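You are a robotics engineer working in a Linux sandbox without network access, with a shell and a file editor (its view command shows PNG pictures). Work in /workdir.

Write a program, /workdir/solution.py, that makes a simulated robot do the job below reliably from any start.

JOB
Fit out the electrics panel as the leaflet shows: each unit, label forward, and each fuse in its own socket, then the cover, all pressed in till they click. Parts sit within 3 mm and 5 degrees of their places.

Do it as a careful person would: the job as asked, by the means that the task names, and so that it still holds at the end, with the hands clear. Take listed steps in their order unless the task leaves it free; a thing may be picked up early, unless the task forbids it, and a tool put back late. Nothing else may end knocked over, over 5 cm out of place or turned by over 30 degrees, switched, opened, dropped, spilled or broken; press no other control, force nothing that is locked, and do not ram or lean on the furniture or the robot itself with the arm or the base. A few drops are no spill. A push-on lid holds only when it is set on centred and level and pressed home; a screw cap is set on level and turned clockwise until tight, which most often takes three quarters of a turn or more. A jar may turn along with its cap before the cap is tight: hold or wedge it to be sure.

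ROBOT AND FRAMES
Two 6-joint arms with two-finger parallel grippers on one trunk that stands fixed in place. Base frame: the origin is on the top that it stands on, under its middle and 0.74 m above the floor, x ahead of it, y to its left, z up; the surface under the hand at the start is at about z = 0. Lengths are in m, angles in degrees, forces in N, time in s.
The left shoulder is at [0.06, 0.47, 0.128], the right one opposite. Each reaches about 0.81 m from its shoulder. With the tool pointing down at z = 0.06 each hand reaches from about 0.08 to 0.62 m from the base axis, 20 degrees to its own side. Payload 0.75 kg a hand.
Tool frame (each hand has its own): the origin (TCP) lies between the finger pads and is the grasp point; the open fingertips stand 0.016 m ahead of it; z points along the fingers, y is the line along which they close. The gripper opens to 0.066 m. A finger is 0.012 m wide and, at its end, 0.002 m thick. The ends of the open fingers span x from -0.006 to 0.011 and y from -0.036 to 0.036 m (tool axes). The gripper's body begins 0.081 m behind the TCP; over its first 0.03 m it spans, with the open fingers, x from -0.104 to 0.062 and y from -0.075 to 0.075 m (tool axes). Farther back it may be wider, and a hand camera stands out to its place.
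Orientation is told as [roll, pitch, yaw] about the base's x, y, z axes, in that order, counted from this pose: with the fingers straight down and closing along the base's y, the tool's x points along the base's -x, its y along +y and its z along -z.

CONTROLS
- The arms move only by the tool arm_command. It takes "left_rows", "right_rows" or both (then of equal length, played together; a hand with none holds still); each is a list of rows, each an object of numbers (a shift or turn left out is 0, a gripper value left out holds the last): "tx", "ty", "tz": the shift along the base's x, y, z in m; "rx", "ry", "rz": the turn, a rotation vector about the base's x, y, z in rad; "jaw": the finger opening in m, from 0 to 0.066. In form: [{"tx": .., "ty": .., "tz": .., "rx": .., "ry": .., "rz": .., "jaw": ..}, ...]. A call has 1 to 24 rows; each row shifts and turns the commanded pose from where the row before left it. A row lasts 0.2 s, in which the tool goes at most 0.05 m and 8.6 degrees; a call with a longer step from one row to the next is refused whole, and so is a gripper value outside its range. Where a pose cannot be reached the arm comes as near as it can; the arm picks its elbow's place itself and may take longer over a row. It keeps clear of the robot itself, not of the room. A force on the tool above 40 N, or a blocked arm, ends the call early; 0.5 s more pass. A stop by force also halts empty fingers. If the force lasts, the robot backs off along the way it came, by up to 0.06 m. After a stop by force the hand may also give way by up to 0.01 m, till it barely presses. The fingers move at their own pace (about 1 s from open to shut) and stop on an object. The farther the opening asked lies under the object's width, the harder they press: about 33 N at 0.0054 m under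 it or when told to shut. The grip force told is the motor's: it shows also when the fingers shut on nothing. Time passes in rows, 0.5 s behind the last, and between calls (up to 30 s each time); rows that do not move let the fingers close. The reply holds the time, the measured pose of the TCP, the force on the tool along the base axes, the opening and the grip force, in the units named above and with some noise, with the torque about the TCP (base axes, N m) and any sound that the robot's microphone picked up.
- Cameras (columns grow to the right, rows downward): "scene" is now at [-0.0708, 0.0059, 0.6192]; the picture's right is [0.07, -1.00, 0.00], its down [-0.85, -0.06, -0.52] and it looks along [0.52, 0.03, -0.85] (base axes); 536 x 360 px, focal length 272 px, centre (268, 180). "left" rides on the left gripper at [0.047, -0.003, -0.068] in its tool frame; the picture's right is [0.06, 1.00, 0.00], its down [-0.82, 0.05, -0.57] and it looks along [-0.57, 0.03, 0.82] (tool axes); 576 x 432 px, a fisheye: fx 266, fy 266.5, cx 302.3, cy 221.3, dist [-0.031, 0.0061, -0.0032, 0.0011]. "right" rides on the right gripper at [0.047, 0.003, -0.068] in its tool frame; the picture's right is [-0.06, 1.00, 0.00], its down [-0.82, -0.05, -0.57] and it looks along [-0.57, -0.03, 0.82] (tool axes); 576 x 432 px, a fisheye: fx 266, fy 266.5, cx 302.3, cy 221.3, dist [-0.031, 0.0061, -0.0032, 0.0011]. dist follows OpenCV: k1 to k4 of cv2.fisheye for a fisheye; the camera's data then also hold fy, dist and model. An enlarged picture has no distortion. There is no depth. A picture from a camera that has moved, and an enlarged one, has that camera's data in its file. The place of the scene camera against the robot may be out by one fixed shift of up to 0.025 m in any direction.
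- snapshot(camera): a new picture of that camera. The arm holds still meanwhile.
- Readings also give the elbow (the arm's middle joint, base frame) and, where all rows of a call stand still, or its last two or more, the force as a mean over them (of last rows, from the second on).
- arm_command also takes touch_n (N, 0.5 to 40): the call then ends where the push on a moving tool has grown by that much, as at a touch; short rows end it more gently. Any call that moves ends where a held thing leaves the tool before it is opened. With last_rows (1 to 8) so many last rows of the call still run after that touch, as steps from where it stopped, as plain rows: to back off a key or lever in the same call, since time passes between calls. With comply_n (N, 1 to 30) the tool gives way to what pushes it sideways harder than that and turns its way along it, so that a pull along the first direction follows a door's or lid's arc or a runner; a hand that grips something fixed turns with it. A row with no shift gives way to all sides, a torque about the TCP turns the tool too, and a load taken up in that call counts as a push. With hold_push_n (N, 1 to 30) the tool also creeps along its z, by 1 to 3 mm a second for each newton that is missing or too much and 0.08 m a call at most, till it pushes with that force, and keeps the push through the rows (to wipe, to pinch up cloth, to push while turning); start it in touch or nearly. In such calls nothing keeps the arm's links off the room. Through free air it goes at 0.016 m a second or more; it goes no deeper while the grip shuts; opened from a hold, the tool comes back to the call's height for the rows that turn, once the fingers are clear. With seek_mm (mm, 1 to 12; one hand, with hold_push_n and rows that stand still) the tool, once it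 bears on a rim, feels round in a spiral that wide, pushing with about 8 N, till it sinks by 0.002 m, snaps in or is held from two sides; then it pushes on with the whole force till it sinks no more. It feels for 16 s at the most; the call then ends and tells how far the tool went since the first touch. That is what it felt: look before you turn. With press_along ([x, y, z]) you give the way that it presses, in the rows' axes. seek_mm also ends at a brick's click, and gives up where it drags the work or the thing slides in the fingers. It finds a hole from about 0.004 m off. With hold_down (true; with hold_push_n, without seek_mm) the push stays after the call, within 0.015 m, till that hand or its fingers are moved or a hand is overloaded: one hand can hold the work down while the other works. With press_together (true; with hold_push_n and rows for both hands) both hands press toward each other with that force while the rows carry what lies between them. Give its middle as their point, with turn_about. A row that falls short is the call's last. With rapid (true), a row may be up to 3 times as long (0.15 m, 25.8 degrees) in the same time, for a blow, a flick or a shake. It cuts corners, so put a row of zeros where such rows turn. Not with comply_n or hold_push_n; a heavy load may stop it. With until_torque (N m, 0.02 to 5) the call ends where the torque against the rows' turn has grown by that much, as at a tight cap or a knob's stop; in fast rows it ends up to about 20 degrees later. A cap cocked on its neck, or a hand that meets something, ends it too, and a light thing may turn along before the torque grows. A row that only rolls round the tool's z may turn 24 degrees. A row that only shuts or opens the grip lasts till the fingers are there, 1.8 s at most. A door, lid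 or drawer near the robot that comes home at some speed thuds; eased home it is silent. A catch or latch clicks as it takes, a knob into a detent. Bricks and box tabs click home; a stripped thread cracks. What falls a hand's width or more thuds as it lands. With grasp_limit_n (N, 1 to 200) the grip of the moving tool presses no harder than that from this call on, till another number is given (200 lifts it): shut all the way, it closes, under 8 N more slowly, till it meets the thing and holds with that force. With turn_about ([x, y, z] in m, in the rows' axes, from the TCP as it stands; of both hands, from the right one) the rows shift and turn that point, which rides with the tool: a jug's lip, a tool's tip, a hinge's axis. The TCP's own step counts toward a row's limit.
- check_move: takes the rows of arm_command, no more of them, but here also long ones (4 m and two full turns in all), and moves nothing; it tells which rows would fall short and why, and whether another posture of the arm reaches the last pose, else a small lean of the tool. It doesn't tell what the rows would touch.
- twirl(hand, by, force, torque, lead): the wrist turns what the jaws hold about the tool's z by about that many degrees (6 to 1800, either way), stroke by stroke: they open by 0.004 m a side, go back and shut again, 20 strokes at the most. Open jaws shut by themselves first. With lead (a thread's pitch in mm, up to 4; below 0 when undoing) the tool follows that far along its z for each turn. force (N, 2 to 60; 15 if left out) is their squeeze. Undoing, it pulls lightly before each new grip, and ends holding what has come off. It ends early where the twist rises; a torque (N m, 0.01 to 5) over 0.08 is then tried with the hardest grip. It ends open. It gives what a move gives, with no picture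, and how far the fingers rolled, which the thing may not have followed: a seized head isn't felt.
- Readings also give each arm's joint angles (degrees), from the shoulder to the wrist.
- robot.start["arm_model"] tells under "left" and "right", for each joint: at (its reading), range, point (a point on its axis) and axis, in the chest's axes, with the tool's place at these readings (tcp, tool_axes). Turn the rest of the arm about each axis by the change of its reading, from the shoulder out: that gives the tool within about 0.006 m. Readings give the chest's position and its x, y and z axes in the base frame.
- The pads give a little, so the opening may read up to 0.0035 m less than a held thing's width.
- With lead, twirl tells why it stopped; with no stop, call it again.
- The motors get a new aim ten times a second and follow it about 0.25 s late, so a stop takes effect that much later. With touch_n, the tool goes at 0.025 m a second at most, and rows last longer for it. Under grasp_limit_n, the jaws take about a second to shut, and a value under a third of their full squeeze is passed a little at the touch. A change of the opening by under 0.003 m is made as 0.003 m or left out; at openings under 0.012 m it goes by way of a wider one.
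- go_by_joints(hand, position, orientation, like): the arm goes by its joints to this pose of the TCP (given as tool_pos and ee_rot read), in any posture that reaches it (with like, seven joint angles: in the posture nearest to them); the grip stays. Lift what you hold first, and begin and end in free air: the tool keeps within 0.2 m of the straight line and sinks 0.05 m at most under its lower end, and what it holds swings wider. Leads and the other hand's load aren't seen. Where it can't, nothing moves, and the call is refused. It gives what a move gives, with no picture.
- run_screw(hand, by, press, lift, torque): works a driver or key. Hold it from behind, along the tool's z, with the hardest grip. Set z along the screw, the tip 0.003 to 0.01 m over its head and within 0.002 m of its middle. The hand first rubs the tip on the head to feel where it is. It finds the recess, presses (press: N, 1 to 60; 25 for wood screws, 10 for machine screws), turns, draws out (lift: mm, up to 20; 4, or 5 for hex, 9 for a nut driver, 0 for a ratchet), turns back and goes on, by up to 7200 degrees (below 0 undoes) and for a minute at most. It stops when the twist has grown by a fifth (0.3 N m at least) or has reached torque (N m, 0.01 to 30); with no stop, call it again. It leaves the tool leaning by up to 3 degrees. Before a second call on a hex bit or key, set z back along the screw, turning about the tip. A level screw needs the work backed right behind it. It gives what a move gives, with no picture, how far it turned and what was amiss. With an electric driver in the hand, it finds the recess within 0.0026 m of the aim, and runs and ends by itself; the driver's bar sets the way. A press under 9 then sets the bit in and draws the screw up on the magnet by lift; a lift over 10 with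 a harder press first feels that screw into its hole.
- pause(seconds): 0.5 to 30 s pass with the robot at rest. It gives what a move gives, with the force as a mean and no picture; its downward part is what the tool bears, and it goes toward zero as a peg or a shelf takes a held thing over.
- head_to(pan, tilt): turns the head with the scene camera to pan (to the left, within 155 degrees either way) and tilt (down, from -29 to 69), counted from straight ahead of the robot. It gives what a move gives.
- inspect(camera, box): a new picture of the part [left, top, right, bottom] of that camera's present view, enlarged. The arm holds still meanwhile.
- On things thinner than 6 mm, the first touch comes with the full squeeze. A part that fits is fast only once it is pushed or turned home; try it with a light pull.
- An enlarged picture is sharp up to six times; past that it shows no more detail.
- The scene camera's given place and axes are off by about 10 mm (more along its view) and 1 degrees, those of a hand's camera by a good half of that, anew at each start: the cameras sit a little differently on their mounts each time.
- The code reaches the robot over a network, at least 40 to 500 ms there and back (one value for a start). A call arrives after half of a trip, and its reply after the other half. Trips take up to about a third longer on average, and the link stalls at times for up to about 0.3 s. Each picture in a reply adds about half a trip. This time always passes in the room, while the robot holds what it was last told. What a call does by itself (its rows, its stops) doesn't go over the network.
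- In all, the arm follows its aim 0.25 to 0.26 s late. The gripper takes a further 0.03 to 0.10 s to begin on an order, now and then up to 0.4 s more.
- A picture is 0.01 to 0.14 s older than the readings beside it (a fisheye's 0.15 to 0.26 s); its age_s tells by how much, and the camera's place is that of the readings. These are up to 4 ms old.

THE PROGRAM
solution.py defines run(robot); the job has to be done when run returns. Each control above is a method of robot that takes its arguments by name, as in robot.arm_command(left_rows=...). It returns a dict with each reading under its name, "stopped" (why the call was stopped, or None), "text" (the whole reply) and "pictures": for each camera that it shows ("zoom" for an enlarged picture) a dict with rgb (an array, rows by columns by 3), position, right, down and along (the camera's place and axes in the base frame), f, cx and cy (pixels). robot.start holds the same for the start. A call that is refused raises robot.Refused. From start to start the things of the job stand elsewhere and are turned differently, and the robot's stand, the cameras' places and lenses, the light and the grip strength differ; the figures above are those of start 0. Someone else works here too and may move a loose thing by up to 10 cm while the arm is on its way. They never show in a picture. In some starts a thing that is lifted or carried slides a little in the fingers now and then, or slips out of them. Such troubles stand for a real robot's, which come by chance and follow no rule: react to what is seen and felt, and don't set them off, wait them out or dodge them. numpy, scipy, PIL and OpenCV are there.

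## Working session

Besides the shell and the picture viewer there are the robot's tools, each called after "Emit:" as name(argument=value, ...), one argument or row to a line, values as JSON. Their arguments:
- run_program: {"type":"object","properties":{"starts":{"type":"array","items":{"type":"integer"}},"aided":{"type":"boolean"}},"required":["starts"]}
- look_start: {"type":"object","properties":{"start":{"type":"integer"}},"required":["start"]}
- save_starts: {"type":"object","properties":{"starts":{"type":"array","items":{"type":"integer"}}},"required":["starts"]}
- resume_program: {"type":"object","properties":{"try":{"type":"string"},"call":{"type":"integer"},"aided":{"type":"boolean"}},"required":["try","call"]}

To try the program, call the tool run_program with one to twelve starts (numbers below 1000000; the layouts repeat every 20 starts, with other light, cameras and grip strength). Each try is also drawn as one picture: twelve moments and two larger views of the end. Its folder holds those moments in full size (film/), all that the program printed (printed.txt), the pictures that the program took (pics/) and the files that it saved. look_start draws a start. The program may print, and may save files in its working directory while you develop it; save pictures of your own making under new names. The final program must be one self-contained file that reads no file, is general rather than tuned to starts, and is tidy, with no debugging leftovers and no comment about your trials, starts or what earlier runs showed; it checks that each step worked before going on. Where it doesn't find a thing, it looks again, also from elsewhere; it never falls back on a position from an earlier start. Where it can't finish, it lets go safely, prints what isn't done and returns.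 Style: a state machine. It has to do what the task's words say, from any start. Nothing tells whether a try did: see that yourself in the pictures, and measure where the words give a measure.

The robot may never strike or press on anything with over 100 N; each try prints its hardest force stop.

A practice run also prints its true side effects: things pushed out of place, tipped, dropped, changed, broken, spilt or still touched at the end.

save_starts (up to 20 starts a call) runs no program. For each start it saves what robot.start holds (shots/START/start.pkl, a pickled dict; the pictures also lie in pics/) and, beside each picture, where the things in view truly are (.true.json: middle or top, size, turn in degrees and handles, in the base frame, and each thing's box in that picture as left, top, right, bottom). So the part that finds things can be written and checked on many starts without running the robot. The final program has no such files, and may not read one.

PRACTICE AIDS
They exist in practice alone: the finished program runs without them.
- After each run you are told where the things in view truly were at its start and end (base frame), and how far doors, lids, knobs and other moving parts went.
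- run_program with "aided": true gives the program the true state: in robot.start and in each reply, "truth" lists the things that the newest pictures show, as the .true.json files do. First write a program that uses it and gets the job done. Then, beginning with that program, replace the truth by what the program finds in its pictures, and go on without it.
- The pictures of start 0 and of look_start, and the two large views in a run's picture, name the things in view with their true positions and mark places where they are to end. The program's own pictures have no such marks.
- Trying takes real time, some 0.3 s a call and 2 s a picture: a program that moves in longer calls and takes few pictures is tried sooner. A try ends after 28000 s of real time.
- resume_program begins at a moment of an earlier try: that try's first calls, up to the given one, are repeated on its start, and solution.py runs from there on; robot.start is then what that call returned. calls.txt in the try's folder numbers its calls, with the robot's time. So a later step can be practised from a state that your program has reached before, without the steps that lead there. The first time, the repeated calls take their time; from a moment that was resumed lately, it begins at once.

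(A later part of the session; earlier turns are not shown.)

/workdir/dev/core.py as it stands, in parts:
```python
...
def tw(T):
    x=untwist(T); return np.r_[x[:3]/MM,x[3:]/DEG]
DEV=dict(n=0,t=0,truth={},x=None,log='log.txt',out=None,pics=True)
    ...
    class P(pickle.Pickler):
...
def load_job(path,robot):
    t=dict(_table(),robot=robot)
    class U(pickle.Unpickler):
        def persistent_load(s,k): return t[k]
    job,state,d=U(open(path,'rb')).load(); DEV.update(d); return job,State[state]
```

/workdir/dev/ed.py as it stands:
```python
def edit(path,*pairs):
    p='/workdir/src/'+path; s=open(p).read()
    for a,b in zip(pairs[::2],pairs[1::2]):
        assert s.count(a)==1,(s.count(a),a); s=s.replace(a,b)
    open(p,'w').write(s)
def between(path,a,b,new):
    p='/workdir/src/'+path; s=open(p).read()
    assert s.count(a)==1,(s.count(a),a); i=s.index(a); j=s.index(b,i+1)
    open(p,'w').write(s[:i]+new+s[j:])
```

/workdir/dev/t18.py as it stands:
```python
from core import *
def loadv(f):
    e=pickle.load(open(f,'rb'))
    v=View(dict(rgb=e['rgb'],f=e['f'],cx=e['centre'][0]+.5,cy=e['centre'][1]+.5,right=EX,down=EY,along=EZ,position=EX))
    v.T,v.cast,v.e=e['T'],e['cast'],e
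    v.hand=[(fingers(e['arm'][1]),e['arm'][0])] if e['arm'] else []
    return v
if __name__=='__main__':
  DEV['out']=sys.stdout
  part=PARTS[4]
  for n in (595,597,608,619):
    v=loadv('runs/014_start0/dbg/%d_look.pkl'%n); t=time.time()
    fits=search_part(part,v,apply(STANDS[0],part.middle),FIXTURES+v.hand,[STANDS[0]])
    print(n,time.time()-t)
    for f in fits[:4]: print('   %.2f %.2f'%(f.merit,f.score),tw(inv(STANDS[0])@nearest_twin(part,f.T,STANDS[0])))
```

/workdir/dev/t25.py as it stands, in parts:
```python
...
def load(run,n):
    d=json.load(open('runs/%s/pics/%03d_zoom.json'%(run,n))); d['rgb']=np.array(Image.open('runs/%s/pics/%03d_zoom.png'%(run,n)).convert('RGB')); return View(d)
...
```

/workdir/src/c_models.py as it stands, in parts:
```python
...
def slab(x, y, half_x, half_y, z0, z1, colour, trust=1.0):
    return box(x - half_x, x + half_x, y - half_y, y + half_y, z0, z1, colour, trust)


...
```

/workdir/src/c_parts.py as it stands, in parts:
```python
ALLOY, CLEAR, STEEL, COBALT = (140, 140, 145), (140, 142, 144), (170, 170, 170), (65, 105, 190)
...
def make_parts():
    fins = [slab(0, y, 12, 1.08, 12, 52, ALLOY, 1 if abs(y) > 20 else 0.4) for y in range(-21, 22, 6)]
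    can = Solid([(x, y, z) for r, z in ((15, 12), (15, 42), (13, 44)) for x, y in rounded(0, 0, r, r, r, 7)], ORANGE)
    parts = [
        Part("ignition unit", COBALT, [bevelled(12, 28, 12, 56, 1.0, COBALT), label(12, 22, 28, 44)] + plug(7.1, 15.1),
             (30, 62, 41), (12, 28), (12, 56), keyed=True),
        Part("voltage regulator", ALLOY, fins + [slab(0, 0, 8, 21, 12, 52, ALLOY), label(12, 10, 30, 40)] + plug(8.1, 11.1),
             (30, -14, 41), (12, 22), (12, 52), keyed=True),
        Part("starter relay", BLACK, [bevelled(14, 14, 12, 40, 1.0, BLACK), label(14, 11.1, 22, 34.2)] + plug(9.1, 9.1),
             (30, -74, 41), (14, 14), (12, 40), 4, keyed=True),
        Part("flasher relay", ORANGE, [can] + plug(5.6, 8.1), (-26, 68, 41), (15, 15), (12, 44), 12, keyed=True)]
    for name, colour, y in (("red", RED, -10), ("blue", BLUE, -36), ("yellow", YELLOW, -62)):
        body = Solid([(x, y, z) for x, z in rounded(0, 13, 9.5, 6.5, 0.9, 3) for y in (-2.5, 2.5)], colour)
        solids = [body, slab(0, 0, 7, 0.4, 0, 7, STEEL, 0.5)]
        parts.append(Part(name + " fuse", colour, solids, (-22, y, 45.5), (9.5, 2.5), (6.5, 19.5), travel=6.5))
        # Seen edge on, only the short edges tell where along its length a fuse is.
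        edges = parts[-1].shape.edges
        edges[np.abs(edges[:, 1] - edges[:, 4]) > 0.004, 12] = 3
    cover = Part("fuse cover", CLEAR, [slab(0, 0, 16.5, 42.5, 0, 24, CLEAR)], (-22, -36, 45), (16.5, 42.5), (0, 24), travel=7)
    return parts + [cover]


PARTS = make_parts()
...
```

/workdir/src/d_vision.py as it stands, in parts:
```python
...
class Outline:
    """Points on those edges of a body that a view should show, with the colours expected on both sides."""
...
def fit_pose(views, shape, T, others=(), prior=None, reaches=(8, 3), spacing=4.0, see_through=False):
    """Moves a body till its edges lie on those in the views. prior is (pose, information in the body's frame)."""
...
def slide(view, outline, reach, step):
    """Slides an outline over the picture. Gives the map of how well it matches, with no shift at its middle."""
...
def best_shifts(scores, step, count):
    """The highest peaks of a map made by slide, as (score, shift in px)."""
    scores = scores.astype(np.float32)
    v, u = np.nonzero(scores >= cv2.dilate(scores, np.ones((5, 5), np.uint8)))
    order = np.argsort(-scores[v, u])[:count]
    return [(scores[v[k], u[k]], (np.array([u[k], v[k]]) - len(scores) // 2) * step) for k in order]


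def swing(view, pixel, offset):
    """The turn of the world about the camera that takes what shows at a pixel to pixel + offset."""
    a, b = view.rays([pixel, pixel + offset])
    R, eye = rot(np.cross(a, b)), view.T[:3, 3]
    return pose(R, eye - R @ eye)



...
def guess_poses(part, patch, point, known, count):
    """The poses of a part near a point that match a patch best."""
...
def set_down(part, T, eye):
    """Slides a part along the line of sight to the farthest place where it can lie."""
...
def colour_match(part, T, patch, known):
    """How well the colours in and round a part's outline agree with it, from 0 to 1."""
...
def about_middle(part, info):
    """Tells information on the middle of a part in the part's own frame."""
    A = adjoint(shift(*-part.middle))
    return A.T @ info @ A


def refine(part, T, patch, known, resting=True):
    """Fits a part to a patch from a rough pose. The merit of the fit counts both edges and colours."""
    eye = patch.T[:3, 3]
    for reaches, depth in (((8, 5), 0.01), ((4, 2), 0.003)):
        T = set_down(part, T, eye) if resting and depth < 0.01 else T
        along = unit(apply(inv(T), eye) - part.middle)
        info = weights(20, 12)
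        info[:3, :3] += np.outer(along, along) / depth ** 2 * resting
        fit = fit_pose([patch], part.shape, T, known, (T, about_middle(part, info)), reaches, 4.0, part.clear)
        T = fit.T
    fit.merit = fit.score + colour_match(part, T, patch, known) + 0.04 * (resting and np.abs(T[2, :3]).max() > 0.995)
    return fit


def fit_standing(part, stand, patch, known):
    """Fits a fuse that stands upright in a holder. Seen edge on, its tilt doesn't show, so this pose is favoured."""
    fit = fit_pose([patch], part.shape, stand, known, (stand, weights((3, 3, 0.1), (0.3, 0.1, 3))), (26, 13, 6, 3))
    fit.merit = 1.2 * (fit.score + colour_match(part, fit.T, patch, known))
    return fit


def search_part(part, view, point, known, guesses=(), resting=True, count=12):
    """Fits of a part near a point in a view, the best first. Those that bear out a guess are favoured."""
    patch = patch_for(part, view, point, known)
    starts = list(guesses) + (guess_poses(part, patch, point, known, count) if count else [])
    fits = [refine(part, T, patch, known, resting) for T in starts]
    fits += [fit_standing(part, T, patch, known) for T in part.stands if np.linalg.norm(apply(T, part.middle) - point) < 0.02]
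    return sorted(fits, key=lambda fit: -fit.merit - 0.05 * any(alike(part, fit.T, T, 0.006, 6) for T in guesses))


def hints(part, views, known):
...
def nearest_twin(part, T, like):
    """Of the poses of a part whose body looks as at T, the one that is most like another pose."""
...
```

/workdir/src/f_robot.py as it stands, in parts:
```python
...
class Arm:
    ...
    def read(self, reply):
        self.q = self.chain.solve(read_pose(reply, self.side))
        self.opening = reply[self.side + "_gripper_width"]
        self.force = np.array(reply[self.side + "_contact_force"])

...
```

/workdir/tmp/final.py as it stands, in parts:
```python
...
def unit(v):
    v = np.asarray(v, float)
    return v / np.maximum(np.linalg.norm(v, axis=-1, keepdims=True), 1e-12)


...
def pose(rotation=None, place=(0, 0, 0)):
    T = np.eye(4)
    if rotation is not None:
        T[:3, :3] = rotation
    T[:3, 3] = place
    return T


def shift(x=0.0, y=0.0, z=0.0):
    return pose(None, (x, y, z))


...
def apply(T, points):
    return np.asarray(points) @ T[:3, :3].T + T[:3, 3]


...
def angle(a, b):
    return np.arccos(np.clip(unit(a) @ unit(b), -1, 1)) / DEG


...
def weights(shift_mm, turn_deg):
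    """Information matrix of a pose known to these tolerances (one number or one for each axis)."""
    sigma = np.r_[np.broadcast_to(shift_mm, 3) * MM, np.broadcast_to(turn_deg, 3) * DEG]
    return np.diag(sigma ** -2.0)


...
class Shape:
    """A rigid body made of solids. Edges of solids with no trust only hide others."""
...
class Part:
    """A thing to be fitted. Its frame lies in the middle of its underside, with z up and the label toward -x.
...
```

View /workdir/runs/025_start16/dbg/160_look.jpg

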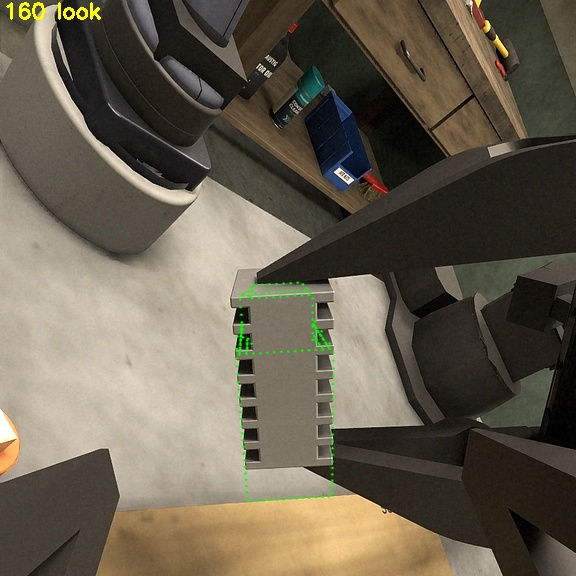

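```bash
cd /workdir/dev; python - <<'E'
from ed import *
edit('d_vision.py','''    starts = list(guesses) + (guess_poses(part, patch, point, known, count) if count else [])
''','''    starts = list(guesses) + (guess_poses(part, patch, point, known, count) if count else [])
    for T in guesses:
        outline = Outline(patch, part.shape, T, known, 3, part.clear)
        if len(outline.pixels) > 20:
            starts += [swing(patch, patch.centre, offset) @ T for _, offset in best_shifts(slide(patch, outline, 40, 2), 2, 3)]
''')
E
cd ..; export OMP_NUM_THREADS=1 OPENBLAS_NUM_THREADS=1; cat > dev/t28.py <<'E'
from t18 import *
DEV['out']=sys.stdout
class R: pass
job,st=load_job('runs/025_start16/ckpt/155.pkl',R())
v=loadv('runs/025_start16/dbg/160_look.pkl'); h=loadv('runs/025_start16/dbg/158_hold.pkl')
T=h.e['poses'][0]; part=PARTS[1]
known=FIXTURES+v.hand+h.hand+[(PALM,h.hand[0][1])]
for f in search_part(part,v,apply(T,part.middle),known,[T],False)[:6]: print('%.2f %.2f'%(f.merit,f.score),tw(inv(T)@nearest_twin(part,f.T,T)))
E
python dev/t28.py; grep -n -B14 -A3 TROUBLE runs/025_start17/log.txt | grep -v "creep" | cut -c1-200
```

```text
0.75 0.82 [-0.08 -1.65 -0.85  0.76  0.62  0.01]
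0.60 0.66 [ -0.31 -10.15   0.56  -2.56   0.9    0.1 ]
0.57 0.53 [-0.31 17.34 27.85 86.13  1.45 -1.89]
0.56 0.62 [-1.52 -5.45  1.48 -5.79  2.22 -0.24]
0.50 0.58 [0.22 6.99 0.11 3.41 0.26 0.  ]
0.48 0.49 [  0.46  -2.3   58.66 174.33  -0.2   -0.47]
78- 85 grasp left 23.10 24.00 [0.09 0.58 0.70 -0.32 1.03 -0.01]
79- 88 ===== INSPECT ignition unit 206.10 real 300
80- 89    slid? (0.86 0.88 0.67 0.45 0.88 0.87 0.50 0.68 0.56 0.29)
81- 89 hold left 0.53 0.88 289.00 23.10 [0.39 -0.31 -0.65 -0.53 0.31 -0.02]
82- 89    truth  ignition unit est-true [-1.05 -0.97 -0.57] tilt 70.2/70 yaw -175.9/141 true-seat [-136 -131 64]
83- 89 plan ignition unit -0.30 1 0.00 -0.30 [0.00] ((left [-0.00 0.01 -1.00] [1.00 -0.00 -0.00] [0.20 -0.14 33]))
84- 89 ===== INSERT ignition unit 206.10 real 304
85- 93    slid? (0.40 0.56 0.52 0.43 0.56 0.47 0.44 0.51 0.43 0.30)
86- 93 hold left 0.28 0.56 267.90 23.10 [0.69 0.18 6.45 0.26 -1.42 -0.07]
87- 93    truth  ignition unit est-true [0.15 0.26 -0.66] tilt 1.3/1 yaw 0.1/-90 true-seat [1.58 1.00 36]
88: 93 TROUBLE the ignition unit has slid in the fingers
89- 93 ===== RECOVER ignition unit 220.40 real 319
90- 93 ===== INSPECT ignition unit 220.40 real 319
91- 95    slid? (0.81 0.81 0.73 0.72 0.81 0.81 0.71 0.81 0.71 0.30 0.81 0.41 0.67 0.55)
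--
192-170 grasp right 23.10 24.00 [-0.87 0.71 -0.25 0.00 -0.65 -0.06]
193-174 ===== INSPECT voltage regulator 363.10 real 501
194-175    slid? (0.69 0.69 0.35 0.35 0.69 0.69 0.11 0.23 0.35 0.11)
195-175 hold right 0.71 0.69 378.80 23.10 [0.32 -0.07 -0.67 -0.12 0.10 0.18]
196-175    truth  voltage regulator est-true [-0.00 0.06 0.16] tilt 70.2/70 yaw 111.8/49 true-seat [-139 -57 66]
197-175 plan voltage regulator -0.30 1 0.00 -0.30 [0.00] ((right [-0.00 -0.01 -1.00] [1.00 0.00 -0.00] [0.04 -1.36 32]))
198-175 ===== INSERT voltage regulator 363.10 real 504
199-178    slid? (0.33 0.75 0.41 0.31 0.75 0.33 0.16 0.20 0.27 0.17)
200-178 hold right 0.73 0.75 353.40 23.10 [-2.07 0.10 4.47 0.24 -2.14 -0.09]
201-178    truth  voltage regulator est-true [-0.60 -1.04 -1.32] tilt 2.1/2 yaw 0.2/-90 true-seat [2.58 -1.00 39]
202:178 TROUBLE the voltage regulator has slid in the fingers
203-178 ===== RECOVER voltage regulator 374.50 real 515
204-178 ===== INSPECT voltage regulator 374.50 real 515
205-180    slid? (0.74 0.74 0.42 0.31 0.74 0.33 0.23 0.20 0.32 0.15 0.74 0.03 0.17 -0.09)
--
597-435 look left 1.46 0.64 [-4.16 5.90 -6.69 18 7.73 1.35]
598-435    truth  fuse cover est-true [0.86 0.41 0.99] tilt 6.1/0 yaw -23.9/66 true-seat [-61 283 -31]
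599-435 plan fuse cover 0.43 11 -0.28 0.63 [0.08] ((left [0.00 -0.00 -1.00] [1.00 0.00 0.00] [0.00 0.00 18]))
600-435 plan fuse cover 0.43 11 -0.28 0.63 [0.08] ((left [0.00 -0.00 -1.00] [1.00 0.00 0.00] [0.00 0.00 18]))
601-437 look left 1.61 0.72 [0.72 -0.94 -0.74 -1.06 -0.41 0.09]
602-437    truth  fuse cover est-true [1.21 -0.54 0.33] tilt 6.7/0 yaw -23.8/66 true-seat [-61 283 -31]
603-439 look left 1.47 0.60 [0.73 1.02 1.32 3.22 -1.23 0.13]
604-439    truth  fuse cover est-true [1.66 -0.32 1.66] tilt 7.9/0 yaw -23.7/66 true-seat [-61 283 -31]
609-448 grasp left 33.60 33.00 [-0.10 0.21 0.59 -0.14 -0.18 0.11]
610-449    TEXT stopped in row 8 (left hand): the held thing left the tool; the commanded pose is now the measured one
611:449 TROUBLE the left arm was stopped: stopped in row 8 (left hand): the held thing left the tool; the commanded pose is now the measured one
612-449 ===== RECOVER fuse cover 830.90 real 985
613-452 ===== FIND fuse cover 836.30 real 986
614-454 overview fuse cover ()
```

```bash
cd /workdir; sed -n '590,700p' runs/025_start17/log.txt | grep -v "creep\|push\|check\|slid?" | grep -v "truth  [a-z]* \(unit\|regu\|relay\|fuse\)" | cut -c1-200; grep -A1 -h " look " runs/02[25]*/log.txt | grep "truth  fuse cover" | cut -c1-120
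```

```text
431 ===== FIND fuse cover 799.70 real 961
432 overview fuse cover (1.33)
433 zoom fuse cover 1.50 [-82 248 35]
433    truth  fuse cover est-true [1.57 0.52 9.07] tilt 23.4/0 yaw -23.9/66 true-seat [-61 283 -31]
433 ===== PICK fuse cover 799.70 real 963
433 plan fuse cover 0.75 12 0.04 0.63 [0.08] ((left [0.00 -0.00 -1.00] [1.00 0.00 0.00] [0.00 0.00 18]))
433 plan fuse cover 0.75 20 0.04 0.63 [0.08] ((left [0.00 -0.00 -1.00] [1.00 0.00 0.00] [0.00 0.00 18]))
435 look left 1.46 0.64 [-4.16 5.90 -6.69 18 7.73 1.35]
435    truth  fuse cover est-true [0.86 0.41 0.99] tilt 6.1/0 yaw -23.9/66 true-seat [-61 283 -31]
435 plan fuse cover 0.43 11 -0.28 0.63 [0.08] ((left [0.00 -0.00 -1.00] [1.00 0.00 0.00] [0.00 0.00 18]))
435 plan fuse cover 0.43 11 -0.28 0.63 [0.08] ((left [0.00 -0.00 -1.00] [1.00 0.00 0.00] [0.00 0.00 18]))
437 look left 1.61 0.72 [0.72 -0.94 -0.74 -1.06 -0.41 0.09]
437    truth  fuse cover est-true [1.21 -0.54 0.33] tilt 6.7/0 yaw -23.8/66 true-seat [-61 283 -31]
439 look left 1.47 0.60 [0.73 1.02 1.32 3.22 -1.23 0.13]
439    truth  fuse cover est-true [1.66 -0.32 1.66] tilt 7.9/0 yaw -23.7/66 true-seat [-61 283 -31]
448 grasp left 33.60 33.00 [-0.10 0.21 0.59 -0.14 -0.18 0.11]
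449    TEXT stopped in row 8 (left hand): the held thing left the tool; the commanded pose is now the measured one
449 TROUBLE the left arm was stopped: stopped in row 8 (left hand): the held thing left the tool; the commanded pose is now the measured one
449 ===== RECOVER fuse cover 830.90 real 985
452 ===== FIND fuse cover 836.30 real 986
454 overview fuse cover ()
459 zoom fuse cover 1.57 [-85 242 29]
459    truth  fuse cover est-true [0.08 -1.47 2.70] tilt 5.2/0 yaw -30.0/61 true-seat [-64 279 -31]
459 ===== PICK fuse cover 840.20 real 993
459 plan fuse cover 0.43 11 -0.28 0.63 [0.08] ((left [0.00 -0.00 -1.00] [1.00 0.00 0.00] [0.00 0.00 18]))
459 plan fuse cover 0.43 11 -0.28 0.63 [0.08] ((left [0.00 -0.00 -1.00] [1.00 0.00 0.00] [0.00 0.00 18]))
461 look left 1.63 0.74 [-0.02 1.58 -2.72 -1.22 -0.93 0.39]
461    truth  fuse cover est-true [1.01 0.07 -0.05] tilt 6.4/0 yaw -29.6/61 true-seat [-64 279 -31]
463 look left 1.52 0.64 [0.12 0.94 1.41 3.05 0.13 0.24]
463    truth  fuse cover est-true [1.19 0.38 1.33] tilt 5.9/0 yaw -29.3/61 true-seat [-64 279 -31]
473 grasp left 33.00 33.00 [0.46 -0.90 1.00 -0.13 -0.10 0.05]
474 ===== INSPECT fuse cover 866.80 real 1009
475 hold left 0.63 1.33 456.00 33.00 [2.66 0.88 0.52 5.20 -2.40 0.06]
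475    truth  fuse cover est-true [0.99 2.25 0.27] tilt 1.8/0 yaw -29.3/61 true-seat [-64 280 17]
475 plan fuse cover -0.07 1 0.00 -0.07 [0.00] ((left [0.09 0.04 -0.99] [1.00 -0.00 0.09] [0.16 -1.74 17]))
475 plan fuse cover 5.56 17 0.00 0.63 [0.00 0.28 0.28] ((left [-0.09 -0.04 -0.99] [-1.00 0.00 0.09] [-0.16 1.74 17]) (right [0.00 1.00 0.00] [1.00 0.00 0.00] [0.00 -9.00 6.50]) (left [0.00 -0.00 -1.00
475 ===== INSERT fuse cover 866.80 real 1012
477 hold left 0.63 0.75 418.00 32.80 [-3.12 -0.29 0.85 0.07 2.00 0.21]
477    truth  fuse cover est-true [-0.71 0.60 -0.58] tilt 1.8/3 yaw -0.1/90 true-seat [-0.50 -1.00 40]
478 seat 0.80 491.50 [-0.12 0.49 -0.59 0.07 0.05 -0.06]
478 align [-1.10 -0.47 40 1.71 -0.18 -0.03]
480 hold left 0.64 0.74 434.00 32.80 [-0.01 0.38 -0.34 1.95 -0.09 -0.19]
480    truth  fuse cover est-true [-0.31 0.31 -0.02] tilt 2.0/2 yaw 0.1/90 true-seat [-0.50 -1.00 17]
481 seat 0.81 454.40 [-0.07 0.12 -0.63 0.03 -0.00 -0.09]
481 align [-1.15 -0.85 18 -0.27 1.97 0.15]
483 hold left 0.62 0.73 432.00 32.80 [-1.72 -0.46 0.18 -2.70 1.41 0.45]
483    truth  fuse cover est-true [-0.22 -0.75 -0.78] tilt 3.1/4 yaw -0.2/90 true-seat [0.50 0.00 25]
484 seat 0.81 467.10 [-0.34 0.27 0.16 0.13 0.11 0.01]
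484 align [1.15 -0.66 24 1.33 -2.86 -0.14]
486 hold left 0.62 0.74 442.00 32.80 [-0.79 0.02 0.02 0.27 1.31 0.25]
486    truth  fuse cover est-true [-0.17 -1.75 -0.07] tilt 1.4/2 yaw -0.4/90 true-seat [-1.50 2.00 20]
487 seat 0.80 467.10 [-0.35 0.25 -0.81 0.09 0.06 -0.11]
487 align [-1.43 0.30 21 1.19 0.38 -0.30]
496    TEXT heard: snap
497    in? True [-0.31 -1.52 0.58 1.00 0.39 -0.55]
498    truth  fuse cover est-true [-0.07 -1.50 -0.23] tilt 1.2/1 yaw -0.7/90 true-seat [-0.50 0.00 0.00]
500 ===== CHECK fuse cover 899.30 real 1051
502    truth  fuse cover est-true [0.31 0.04 -0.27] tilt 0.2/0 yaw 0.2/90 true-seat [-0.50 0.00 0.00]
502 ===== CHOOSE fuse cover 904.50 real 1055
502 ===== FINISH fuse cover 904.50 real 1055
382    truth  fuse cover est-true [0.45 0.39 0.47] tilt 3.4/0 yaw 2.4/92 true-seat [-90 8.00 -31]
384    truth  fuse cover est-true [-0.62 0.40 -0.41] tilt 2.7/0 yaw 2.2/92 true-seat [-90 8.00 -31]
375    truth  fuse cover est-true [0.66 -0.23 1.09] tilt 2.0/0 yaw -17.1/-107 true-seat [-116 234 -31]
377    truth  fuse cover est-true [-0.14 0.05 1.66] tilt 5.7/0 yaw -16.9/-107 true-seat [-116 234 -31]
379    truth  fuse cover est-true [0.69 -0.85 0.11] tilt 0.3/0 yaw -17.2/-107 true-seat [-116 234 -31]
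410    truth  fuse cover est-true [-0.63 -0.03 -1.83] tilt 14.9/18 yaw 40.8/129 true-seat [-128 250 -33]
412    truth  fuse cover est-true [-0.88 -0.15 -0.99] tilt 13.5/18 yaw 40.3/129 true-seat [-128 250 -33]
454    truth  fuse cover est-true [1.47 -0.06 0.38] tilt 5.0/0 yaw -115.0/-25 true-seat [125 314 -31]
456    truth  fuse cover est-true [1.77 -0.33 -1.24] tilt 4.3/0 yaw -115.1/-25 true-seat [125 314 -31]
435    truth  fuse cover est-true [0.86 0.41 0.99] tilt 6.1/0 yaw -23.9/66 true-seat [-61 283 -31]
437    truth  fuse cover est-true [1.21 -0.54 0.33] tilt 6.7/0 yaw -23.8/66 true-seat [-61 283 -31]
439    truth  fuse cover est-true [1.66 -0.32 1.66] tilt 7.9/0 yaw -23.7/66 true-seat [-61 283 -31]
461    truth  fuse cover est-true [1.01 0.07 -0.05] tilt 6.4/0 yaw -29.6/61 true-seat [-64 279 -31]
463    truth  fuse cover est-true [1.19 0.38 1.33] tilt 5.9/0 yaw -29.3/61 true-seat [-64 279 -31]
441    truth  fuse cover est-true [1.12 1.09 0.37] tilt 1.0/0 yaw 44.9/135 true-seat [-73 314 -31]
444    truth  fuse cover est-true [1.38 0.96 1.29] tilt 4.5/0 yaw 45.1/135 true-seat [-73 314 -31]
446    truth  fuse cover est-true [1.17 0.84 1.39] tilt 5.4/0 yaw 45.0/135 true-seat [-73 314 -31]
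```

```bash
cd /workdir; export OMP_NUM_THREADS=1; cat > dev/t29.py <<'E'
from t18 import *
ims=[]
for f in ('437_look','439_look','480_hold','483_hold'):
    v=loadv('runs/025_start17/dbg/%s.pkl'%f)
    im=cv2.resize(np.clip((v.rgb[:,:,::-1]-20)*1.3,0,255).astype(np.uint8),(750,750),interpolation=cv2.INTER_CUBIC); ims.append(im)
cv2.imwrite('tmp/m.jpg',np.vstack([np.hstack(ims[:2]),np.hstack(ims[2:])]))
E
python dev/t29.py
```

```text
(no output)
```

View /workdir/tmp/m.jpg

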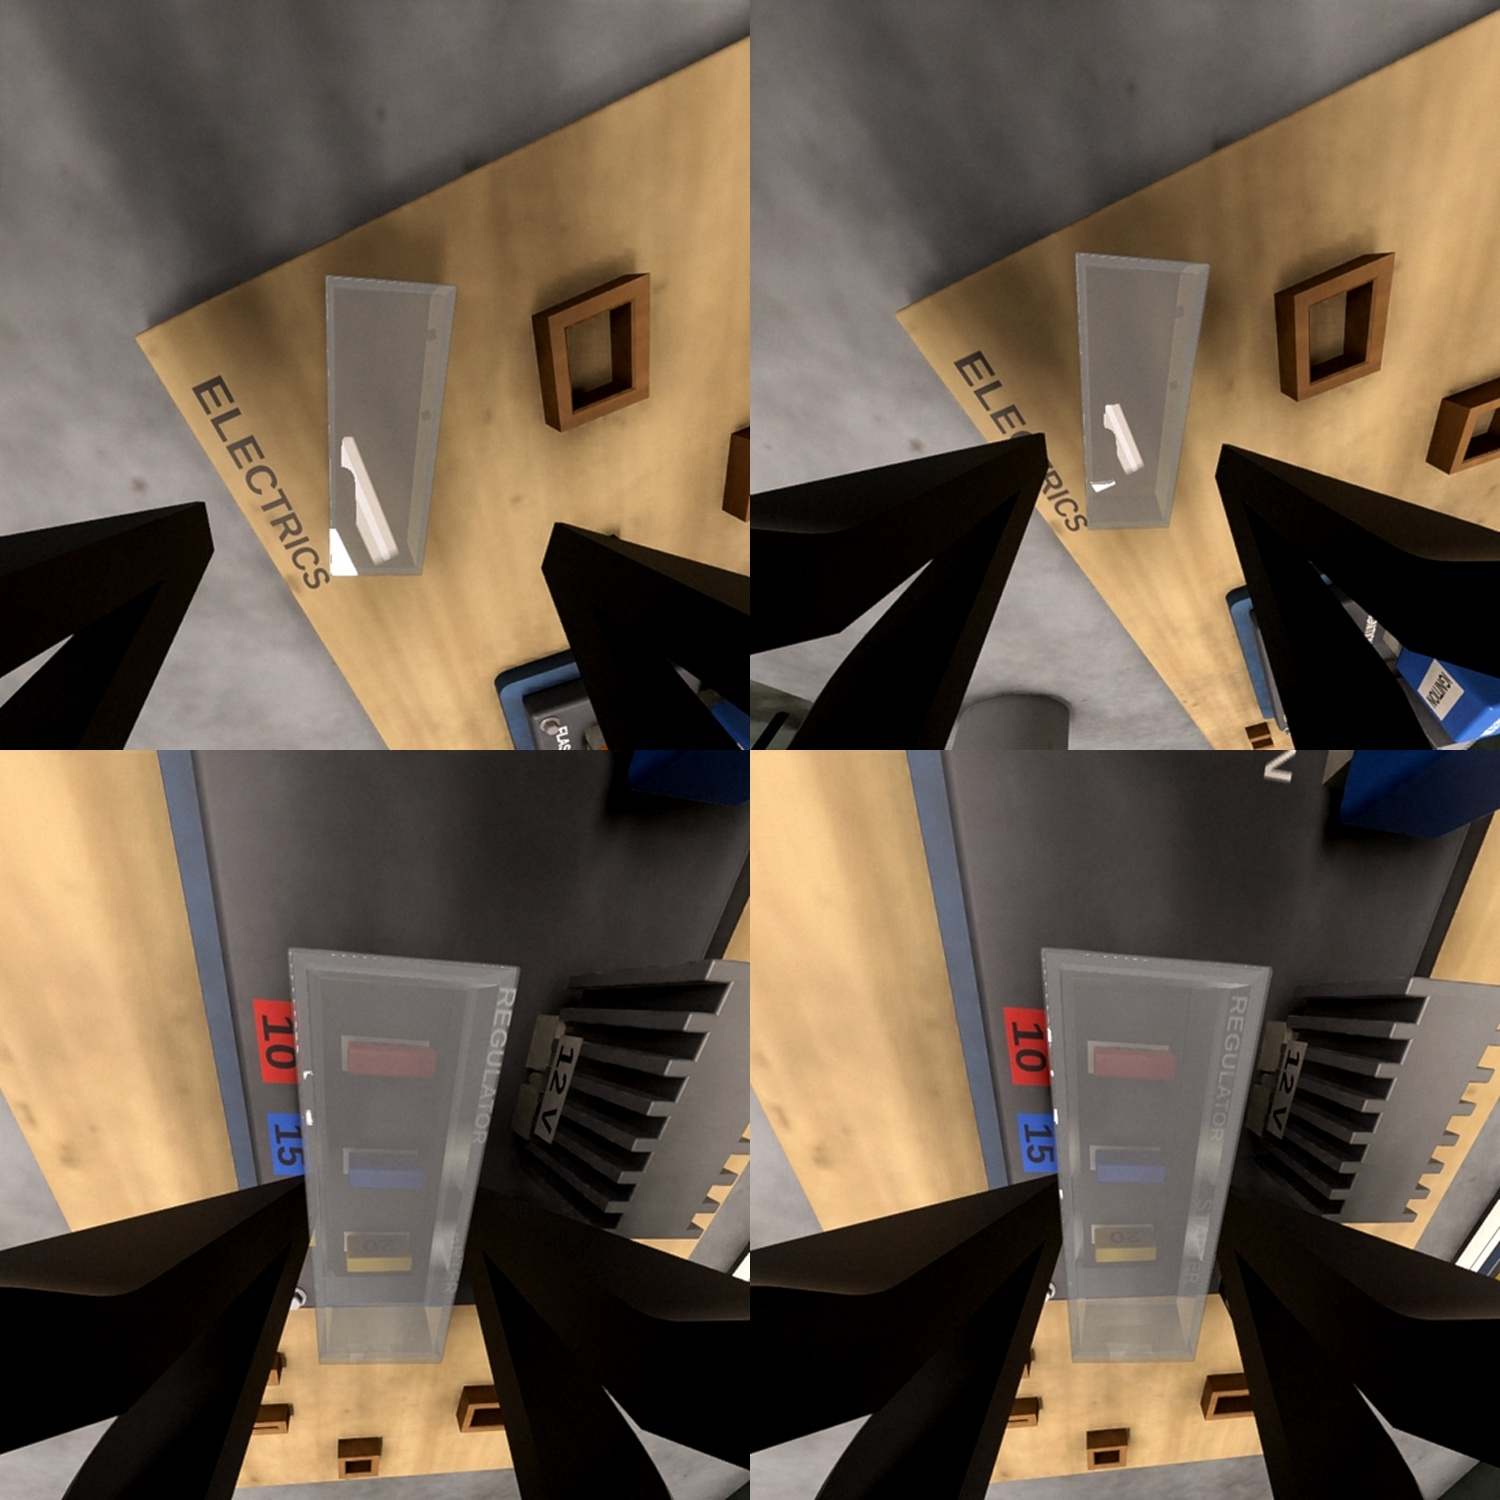

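```bash
cd /workdir; export OMP_NUM_THREADS=1 OPENBLAS_NUM_THREADS=1; cat > dev/t30.py <<'E'
from t18 import *
import glob
DEV['out']=open('/dev/null','w')
cover=PARTS[-1]
cases=[]
for run in sorted(glob.glob('runs/02[0-9]_start*')):
    L=open(run+'/log.txt').read().split('\n')
    for a,b in zip(L,L[1:]):
        w=a.split()
        if len(w)>2 and w[1] in('look','hold','zoom') and 'truth  fuse cover' in b:
            f='%s/dbg/%03d_%s.pkl'%(run,int(w[0]),w[1])
            if os.path.exists(f) and w[1]!='zoom': cases.append((w[1],loadv(f)))
print(len(cases))
def model(t,top,tr):
    s=[slab(0,0,16.5,42.5,0,24,CLEAR)]
    if t: s.append(slab(0,0,16.5-t,42.5-t,0,24-top,CLEAR,tr))
    return Shape(s)
for name,shape,see in [('box',model(0,0,0),True),('opaque',model(0,0,0),False)]+[('%.1f %.1f %.1f'%x,model(*x),True) for x in ((1.6,1.6,.7),(2,2,.7),(2.3,2,.7),(2.6,2,.7),(2.3,2.5,.7),(2.3,2,.3))]:
    out={'look':[],'hold':[]}
    for kind,v in cases:
        T=v.e['poses'][0]; t=v.e['truth']['fuse cover']; c=np.array(t['centre'])-(v.e['x'],0,0)
        known=FIXTURES+v.hand
        fit=fit_pose([v],shape,T,known,(T,weights(20,12)),(14,10,6,4,2),4.0,see)
        tilt=angle(fit.T[:3,2],EZ)
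        out[kind].append(np.r_[(apply(fit.T,cover.middle)-c)/MM,min(abs(tilt-t['tilt']),abs(180-tilt-t['tilt'])),fit.score])
    print(name,*[(k,len(o),np.sqrt((np.array(o)**2).mean(0))) for k,o in out.items()])
E
python dev/t30.py
```

```text
37
box ('look', 17, array([1.23, 0.82, 2.23, 6.13, 0.74])) ('hold', 20, array([0.77, 0.88, 0.49, 2.38, 0.66]))
opaque ('look', 17, array([1.31, 0.95, 1.96, 2.55, 0.65])) ('hold', 20, array([0.82, 0.74, 0.59, 0.83, 0.71]))
1.6 1.6 0.7 ('look', 17, array([0.96, 0.65, 1.14, 2.83, 0.59])) ('hold', 20, array([0.89, 0.74, 0.7 , 0.7 , 0.52]))
2.0 2.0 0.7 ('look', 17, array([0.92, 0.64, 0.99, 2.8 , 0.66])) ('hold', 20, array([0.84, 0.77, 0.55, 0.5 , 0.64]))
2.3 2.0 0.7 ('look', 17, array([0.9 , 0.68, 1.36, 2.56, 0.65])) ('hold', 20, array([0.82, 0.76, 0.59, 0.46, 0.59]))
2.6 2.0 0.7 ('look', 17, array([0.89, 0.81, 1.66, 2.71, 0.59])) ('hold', 20, array([0.85, 0.76, 0.58, 0.92, 0.5 ]))
2.3 2.5 0.7 ('look', 17, array([0.9 , 0.72, 1.52, 2.6 , 0.64])) ('hold', 20, array([0.82, 0.77, 0.66, 0.48, 0.57]))
2.3 2.0 0.3 ('look', 17, array([0.98, 0.6 , 1.12, 3.55, 0.68])) ('hold', 20, array([0.83, 0.82, 0.51, 0.61, 0.62]))
```

```bash
cd /workdir; ls -t dev | head -50 | tr '\n' ' '; cat dev/t21.py; grep -l "survey\|try_hints" dev/*.py
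```

```text
t30.py t29.py t28.py ed.py t27.py t26.py t25.py rep.sh build.py t16.py t24.py t23.py t21.py t22.py t20.py __pycache__ devsol.py core.py t19.py t18.py t17.py t14.py t15.py t13.py t12.py t11.py t10.py t9.py t8.py t7.py collect1.py setup0.py data.py t6.py t5.py t4.py t3.py lib0.py t2.py ba.py panelfit.py t1.py # holds under slides
from t18 import *
import glob,io
from multiprocessing import Pool
cv2.setNumThreads(1)
class A: pass
def one(f):
    DEV['out']=io.StringIO(); v=loadv(f); e=v.e; n=int(f.split('/')[-1][:3]); T=e['poses'][0]
    x=e['x']; tr={k:t for k,t in e['truth'].items() if t['n']>=n-1}
    c=[(np.linalg.norm(np.array(tr[p.name]['centre'])-(x,0,0)-apply(T,p.middle)),k) for k,p in enumerate(PARTS) if p.name in tr]
    part=PARTS[min(c)[1]]; t=tr[part.name]; tool=e['arm'][0]
    a=v.arm=A();
    if part.stands and '018' in f:
        r=pickle.load(open(f[:-12]+('167' if n<300 else '377')+'_hold.pkl','rb')); T=tool@inv(r['arm'][0])@r['poses'][0]
    a.tool=lambda:tool; pinch=tool@shift(*CONTACT); out=[]; rs=np.random.default_rng(n); t0=time.time()
    for k in range(4):
        d=rs.normal(0,1,3)*(3*MM,3*MM,7*DEG*(k>2))*(k>0)
        a.held=inv(tool)@pinch@twist([d[0],0,d[1],0,d[2],0])@inv(pinch)@T
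        fit=fit_held(part,v,FIXTURES+v.hand)
        err=apply(fit.T,part.middle)-(np.array(t['centre'])-(x,0,0))
        out.append('%.2f %4.1f %4.1f %5.1f'%(fit.merit,np.hypot(*err[:2])/MM,err[2]/MM,angle(fit.T[:3,2],EZ)-t['tilt']))
    return '%s %-8s %.1fs | '%(f[5:8]+f[-13:-9],part.name[:8],(time.time()-t0)/4)+' | '.join(out)
fs=[f for g in sys.argv[2:] for f in sorted(glob.glob('runs/%s_*/dbg/*_hold.pkl'%g))][::int(sys.argv[1])]
with Pool(2) as P: print('\n'.join(P.map(one,fs,1)))
```

```bash
cd /workdir; export OMP_NUM_THREADS=1 OPENBLAS_NUM_THREADS=1; cat > dev/t31.py <<'E'
from t18 import *
import glob
DEV['out']=open('/dev/null','w')
old=PARTS[-1]
new=Part("fuse cover", CLEAR, [slab(0, 0, 16.5, 42.5, 0, 24, CLEAR),slab(0,0,14.5,40.5,0,22,CLEAR,0.7)], (-22, -36, 45), (16.5, 42.5), (0, 24), travel=7)
cases=[]
for run in sorted(glob.glob('runs/02[0-9]_start*')):
    L=open(run+'/log.txt').read().split('\n')
    for a,b in zip(L,L[1:]):
        w=a.split()
        if len(w)>2 and w[1] in('zoom','look') and 'truth  fuse cover' in b:
            f='%s/dbg/%03d_%s.pkl'%(run,int(w[0]),w[1])
            if os.path.exists(f): cases.append((f,loadv(f)))
res={}
for part in (old,new):
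  for f,v in cases:
    T=v.e['poses'][0]; t=v.e['truth']['fuse cover']; c=np.array(t['centre'])-(v.e['x'],0,0)
    fit=search_part(part,v,apply(T,part.middle),FIXTURES+v.hand)[0]
    tilt=angle(fit.T[:3,2],EZ)
    res.setdefault(f,[]).append('%.2f %.2f %5.1f %5.1f'%(fit.merit,fit.score,np.linalg.norm(apply(fit.T,part.middle)-c)/MM,min(abs(tilt-t['tilt']),abs(180-tilt-t['tilt']))))
for f,r in res.items(): print(f[5:].replace('/dbg/',' ').ljust(28),' | '.join(r))
E
python dev/t31.py
```

```text
022_start1 048_zoom.pkl      1.70 0.79   3.4   0.8 | 1.59 0.68   2.4   0.3
022_start1 380_zoom.pkl      1.67 0.76   2.6   2.2 | 1.57 0.66   2.9   0.3
022_start1 382_look.pkl      1.75 0.84   1.5   5.4 | 1.65 0.73   1.6   4.5
022_start1 384_look.pkl      1.69 0.78   0.8   2.8 | 1.57 0.67   1.1   1.5
022_start4 048_zoom.pkl      1.37 0.67   4.2  14.3 | 1.26 0.51   5.2   3.4
022_start4 373_zoom.pkl      1.37 0.67   3.9  14.0 | 1.28 0.52   6.5   3.8
022_start4 375_look.pkl      1.49 0.81   2.1   5.3 | 1.40 0.72   1.0   1.7
022_start4 377_look.pkl      1.49 0.86   1.6   5.8 | 1.36 0.70   1.1   5.6
022_start4 379_look.pkl      1.45 0.75   1.1   0.5 | 1.42 0.73   1.1   0.4
025_start11 051_zoom.pkl     1.48 0.69   5.4   0.9 | 1.39 0.59   4.5   0.3
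025_start15 048_zoom.pkl     1.38 0.72   5.8   8.0 | 1.28 0.57   5.4   4.1
025_start15 408_zoom.pkl     1.38 0.72   5.8   8.0 | 1.26 0.56   5.9   4.1
025_start15 410_look.pkl     1.46 0.82   2.0   3.3 | 1.38 0.75   1.9   1.9
025_start15 412_look.pkl     1.40 0.77   1.4   4.4 | 1.33 0.70   1.5   0.5
025_start16 051_zoom.pkl     1.32 0.70   3.1   0.7 | 1.23 0.60   1.3   0.7
025_start16 452_zoom.pkl     1.32 0.69   3.7   0.6 | 1.24 0.61   1.1   0.7
025_start16 454_look.pkl     1.55 0.84   1.5   5.0 | 1.42 0.72   2.2   1.7
025_start16 456_look.pkl     1.54 0.82   2.8   3.7 | 1.43 0.71   2.8   3.1
025_start17 048_zoom.pkl     1.48 0.63   9.6  23.9 | 1.34 0.53   3.4  13.9
025_start17 135_zoom.pkl     1.48 0.63   9.4  23.6 | 1.32 0.47  13.7  24.2
025_start17 208_zoom.pkl     1.49 0.62   9.2  23.5 | 1.34 0.49  13.3  24.4
025_start17 338_zoom.pkl     1.48 0.63   9.8  24.1 | 1.33 0.53   3.4  13.9
025_start17 402_zoom.pkl     1.50 0.70   3.6  14.4 | 1.32 0.47  13.3  24.3
025_start17 433_zoom.pkl     1.48 0.62   9.4  23.7 | 1.33 0.47  13.1  24.3
025_start17 435_look.pkl     1.51 0.63   1.4   6.0 | 1.35 0.47   1.1   7.5
025_start17 437_look.pkl     1.75 0.87   1.8   1.2 | 1.66 0.69   1.5   0.9
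025_start17 439_look.pkl     1.68 0.76   1.5   3.0 | 1.51 0.62   1.3   1.7
025_start17 459_zoom.pkl     1.57 0.72   2.7   5.1 | 1.36 0.49  12.5  21.2
025_start17 461_look.pkl     1.68 0.74   1.2   1.7 | 1.61 0.66   2.0   1.8
025_start17 463_look.pkl     1.70 0.81   1.8   3.5 | 1.53 0.64   1.3   2.7
025_start3 091_zoom.pkl      1.31 0.64   4.2   2.4 | 1.23 0.56   1.8   1.8
025_start6 051_zoom.pkl      1.34 0.70   8.7  47.9 | 1.28 0.64   3.2   0.9
025_start6 438_zoom.pkl      1.32 0.73   8.7  74.9 | 1.26 0.63   3.4   0.8
025_start6 441_look.pkl      1.34 0.74   1.7   1.0 | 1.22 0.62   1.4   0.8
025_start6 444_look.pkl      1.68 0.86   2.1   4.5 | 1.46 0.64   0.9   1.7
025_start6 446_look.pkl      1.60 0.87   1.5   4.5 | 1.34 0.60   0.9   2.5
```

```bash
cd /workdir/dev; cp -r ../src ../tmp/src_025; python - <<'E'
from ed import *
edit('c_parts.py','''    cover = Part("fuse cover", CLEAR, [slab(0, 0, 16.5, 42.5, 0, 24, CLEAR)], (-22, -36, 45), (16.5, 42.5), (0, 24), travel=7)
    return parts + [cover]
''','''    shell = [slab(0, 0, 16.5, 42.5, 0, 24, CLEAR), slab(0, 0, 14.5, 40.5, 0, 22, CLEAR, 0.7)]
    return parts + [Part("fuse cover", CLEAR, shell, (-22, -36, 45), (16.5, 42.5), (0, 24), travel=7)]
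''')
between('d_vision.py','def refine(','def fit_standing(','''def refine(part, T, patch, known, resting=True, flat=False):
    """Fits a part to a patch from a rough pose, if told so lying flat. The merit counts both edges and colours."""
    eye, up = patch.T[:3, 3], np.abs(T[2, :3]).argmax()
    if flat:
        T = T @ shift(*part.middle) @ pose(rot(np.cross(np.eye(3)[up] * np.sign(T[2, up]), T[2, :3]))) @ shift(*-part.middle)
    for reaches, depth in (((8, 5), 0.01), ((4, 2), 0.003)):
        T = set_down(part, T, eye) if resting and depth < 0.01 else T
        along = unit(apply(inv(T), eye) - part.middle)
        info = weights(20, [0.4 if flat and axis != up else 12 for axis in range(3)])
        info[:3, :3] += np.outer(along, along) / depth ** 2 * resting
        fit = fit_pose([patch], part.shape, T, known, (T, about_middle(part, info)), reaches, 4.0, part.clear)
        T = fit.T
    fit.merit = fit.score + colour_match(part, T, patch, known) + 0.06 * (resting and np.abs(T[2, :3]).max() > 0.999)
    return fit


''')
edit('d_vision.py','''    fits = [refine(part, T, patch, known, resting) for T in starts]
''','''    fits = sorted((refine(part, T, patch, known, resting) for T in starts), key=lambda fit: -fit.merit)
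    fits += [refine(part, fit.T, patch, known, flat=True) for fit in fits[:3] if resting and np.abs(fit.T[2, :3]).max() > 0.9]
''')
E
cd ..; export OMP_NUM_THREADS=1 OPENBLAS_NUM_THREADS=1; cat > dev/t32.py <<'E'
# resting parts: search anew in stored zooms and looks; compare with logged results
from t18 import *
import glob
from multiprocessing import Pool
cv2.setNumThreads(1)
DEV['out']=open('/dev/null','w')
cases=[]
for run in sorted(sum((glob.glob('runs/%s*_start*'%r) for r in sys.argv[2:]),[])):
    L=open(run+'/log.txt').read().split('\n'); st=''
    for a,b in zip(L,L[1:]):
        w=a.split()
        if '=====' in a: st=w[2]
        if len(w)>2 and w[1] in('zoom','look') and ' truth ' in b and st!='HAND_OVER':
            f='%s/dbg/%03d_%s.pkl'%(run,int(w[0]),w[1]); k=[k for k,p in enumerate(PARTS) if p.name in b]
            if os.path.exists(f): cases.append((k[0],w[1],f))
cases=sorted(cases)[::int(sys.argv[1])]
def one(c):
    k,kind,f=c; part=PARTS[k]; v=loadv(f)
    T=v.e['poses'][0]; t=v.e['truth'][part.name]; c=np.array(t['centre'])-(v.e['x'],0,0)
    if np.linalg.norm(apply(T,part.middle)-c)>0.02: return None
    fit=search_part(part,v,apply(T,part.middle),FIXTURES+v.hand,[T])[0]
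    def e(T):
        tilt=angle(T[:3,2],EZ); return [np.linalg.norm(apply(T,part.middle)-c)/MM,min(abs(tilt-t['tilt']),abs(180-tilt-t['tilt']))]
    return (part.name,kind),e(T)+e(fit.T)+[fit.merit],f
with Pool(2) as P: R=[r for r in P.map(one,cases,8) if r]
for key in sorted({r[0] for r in R}):
    a=np.array([r[1] for r in R if r[0]==key]); print(key,len(a),'rms old/new',np.sqrt((a[:,:4]**2).mean(0)),'min merit %.2f'%a[:,4].min())
for r in R:
    if r[1][3]>r[1][1]+3 or r[1][2]>r[1][0]+3: print('worse',r[0],np.array(r[1]),r[2])
E
time python dev/t32.py 1 022 025
```

```text
('blue fuse', 'look') 12 rms old/new [0.91 0.3  0.91 0.3 ] min merit 1.60
('blue fuse', 'zoom') 14 rms old/new [1.34 1.26 1.36 0.73] min merit 1.36
('flasher relay', 'look') 12 rms old/new [1.7  0.71 1.69 0.83] min merit 0.95
('flasher relay', 'zoom') 17 rms old/new [3.65 0.91 3.54 0.8 ] min merit 1.09
('fuse cover', 'look') 17 rms old/new [1.62 4.85 1.51 1.26] min merit 1.25
('fuse cover', 'zoom') 19 rms old/new [ 6.88 20.48  7.73 13.68] min merit 1.24
('ignition unit', 'look') 16 rms old/new [1.88 1.71 2.03 1.07] min merit 1.14
('ignition unit', 'zoom') 8 rms old/new [3.4  1.67 3.39 1.23] min merit 1.21
('red fuse', 'look') 12 rms old/new [0.95 0.06 0.95 0.06] min merit 1.77
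('red fuse', 'zoom') 14 rms old/new [0.69 0.23 0.69 0.23] min merit 1.71
('starter relay', 'look') 12 rms old/new [1.32 1.47 1.37 0.94] min merit 0.79
('starter relay', 'zoom') 19 rms old/new [2.47 0.6  2.46 0.62] min merit 0.82
('voltage regulator', 'look') 14 rms old/new [1.58 0.94 1.5  0.65] min merit 0.94
('voltage regulator', 'zoom') 16 rms old/new [3.12 0.31 3.32 0.26] min merit 0.79
('yellow fuse', 'look') 12 rms old/new [1.28 0.05 1.28 0.05] min merit 1.87
('yellow fuse', 'zoom') 21 rms old/new [0.67 0.56 0.68 0.55] min merit 1.13
worse ('blue fuse', 'zoom') [0.75 0.26 3.8  0.55 1.49] runs/025_start17/dbg/369_zoom.pkl
worse ('fuse cover', 'zoom') [ 9.46 23.97 12.55 24.19  1.33] runs/025_start17/dbg/048_zoom.pkl
worse ('fuse cover', 'zoom') [ 9.34 23.51 13.71 24.23  1.32] runs/025_start17/dbg/135_zoom.pkl
worse ('fuse cover', 'zoom') [ 9.15 23.32 13.26 24.42  1.34] runs/025_start17/dbg/208_zoom.pkl
worse ('fuse cover', 'zoom') [ 9.52 23.88 14.18 24.64  1.34] runs/025_start17/dbg/338_zoom.pkl
worse ('fuse cover', 'zoom') [ 9.42 23.69 12.84 24.26  1.32] runs/025_start17/dbg/402_zoom.pkl
worse ('fuse cover', 'zoom') [ 9.22 23.42 12.6  24.19  1.33] runs/025_start17/dbg/433_zoom.pkl
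real	3m5.971s
user	5m43.631s
sys	0m1.292s
```

```bash
cd /workdir; export OMP_NUM_THREADS=1; python - <<'E'
import json,glob
for s in range(20):
    for d in (s,s+100):
        try: t=json.load(open(glob.glob('shots/%d/pics/*scene.true.json'%d)[0]))
        except Exception as e: continue
        t=t if isinstance(t,list) else t.get('things',t)
        print(d,[(x['tilt'],x['centre']) for x in t if x['name']=='fuse cover'],end='; '); break
E
cat > dev/t29.py <<'E'
from t18 import *
ims=[]
for f in sys.argv[1:]:
    v=loadv('runs/%s.pkl'%f)
    lo,hi=np.percentile(v.rgb[80:170,80:170] if len(v.rgb)==250 else v.rgb,(1,99.5))
    im=cv2.resize(np.clip((v.rgb[:,:,::-1]-lo)*255/(hi-lo),0,255).astype(np.uint8),(700,700),interpolation=cv2.INTER_CUBIC); ims.append(im)
ims+=[ims[0]*0]*(len(ims)%2)
cv2.imwrite('tmp/m.jpg',np.vstack([np.hstack(ims[k:k+2]) for k in range(0,len(ims),2)]))
E
python dev/t29.py 025_start11/dbg/051_zoom 025_start16/dbg/051_zoom
```

```text
0 [(0, [0.241, 0.252, 0.026])]; 1 [(0, [0.133, -0.028, 0.026])]; 2 [(17, [0.149, 0.148, 0.025])]; 3 [(0, [0.376, 0.292, 0.026])]; 4 [(0, [0.156, 0.197, 0.026])]; 5 [(21, [0.14, -0.049, 0.022])]; 6 [(0, [0.249, 0.278, 0.026])]; 7 [(0, [0.396, 0.275, 0.026])]; 8 [(0, [0.215, 0.176, 0.026])]; 9 [(0, [0.412, 0.214, 0.026])]; 10 [(18, [0.145, 0.189, 0.024])]; 11 [(90, [0.112, 0.074, 0.017])]; 12 [(0, [0.19, 0.25, 0.026])]; 13 [(14, [0.268, 0.316, 0.023])]; 14 [(14, [0.272, 0.315, 0.023])]; 15 [(18, [0.145, 0.214, 0.024])]; 16 [(0, [0.447, 0.278, 0.026])]; 17 [(0, [0.211, 0.247, 0.026])]; 18 [(0, [0.169, 0.161, 0.026])]; 19 [(0, [0.212, 0.172, 0.026])]; 
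```

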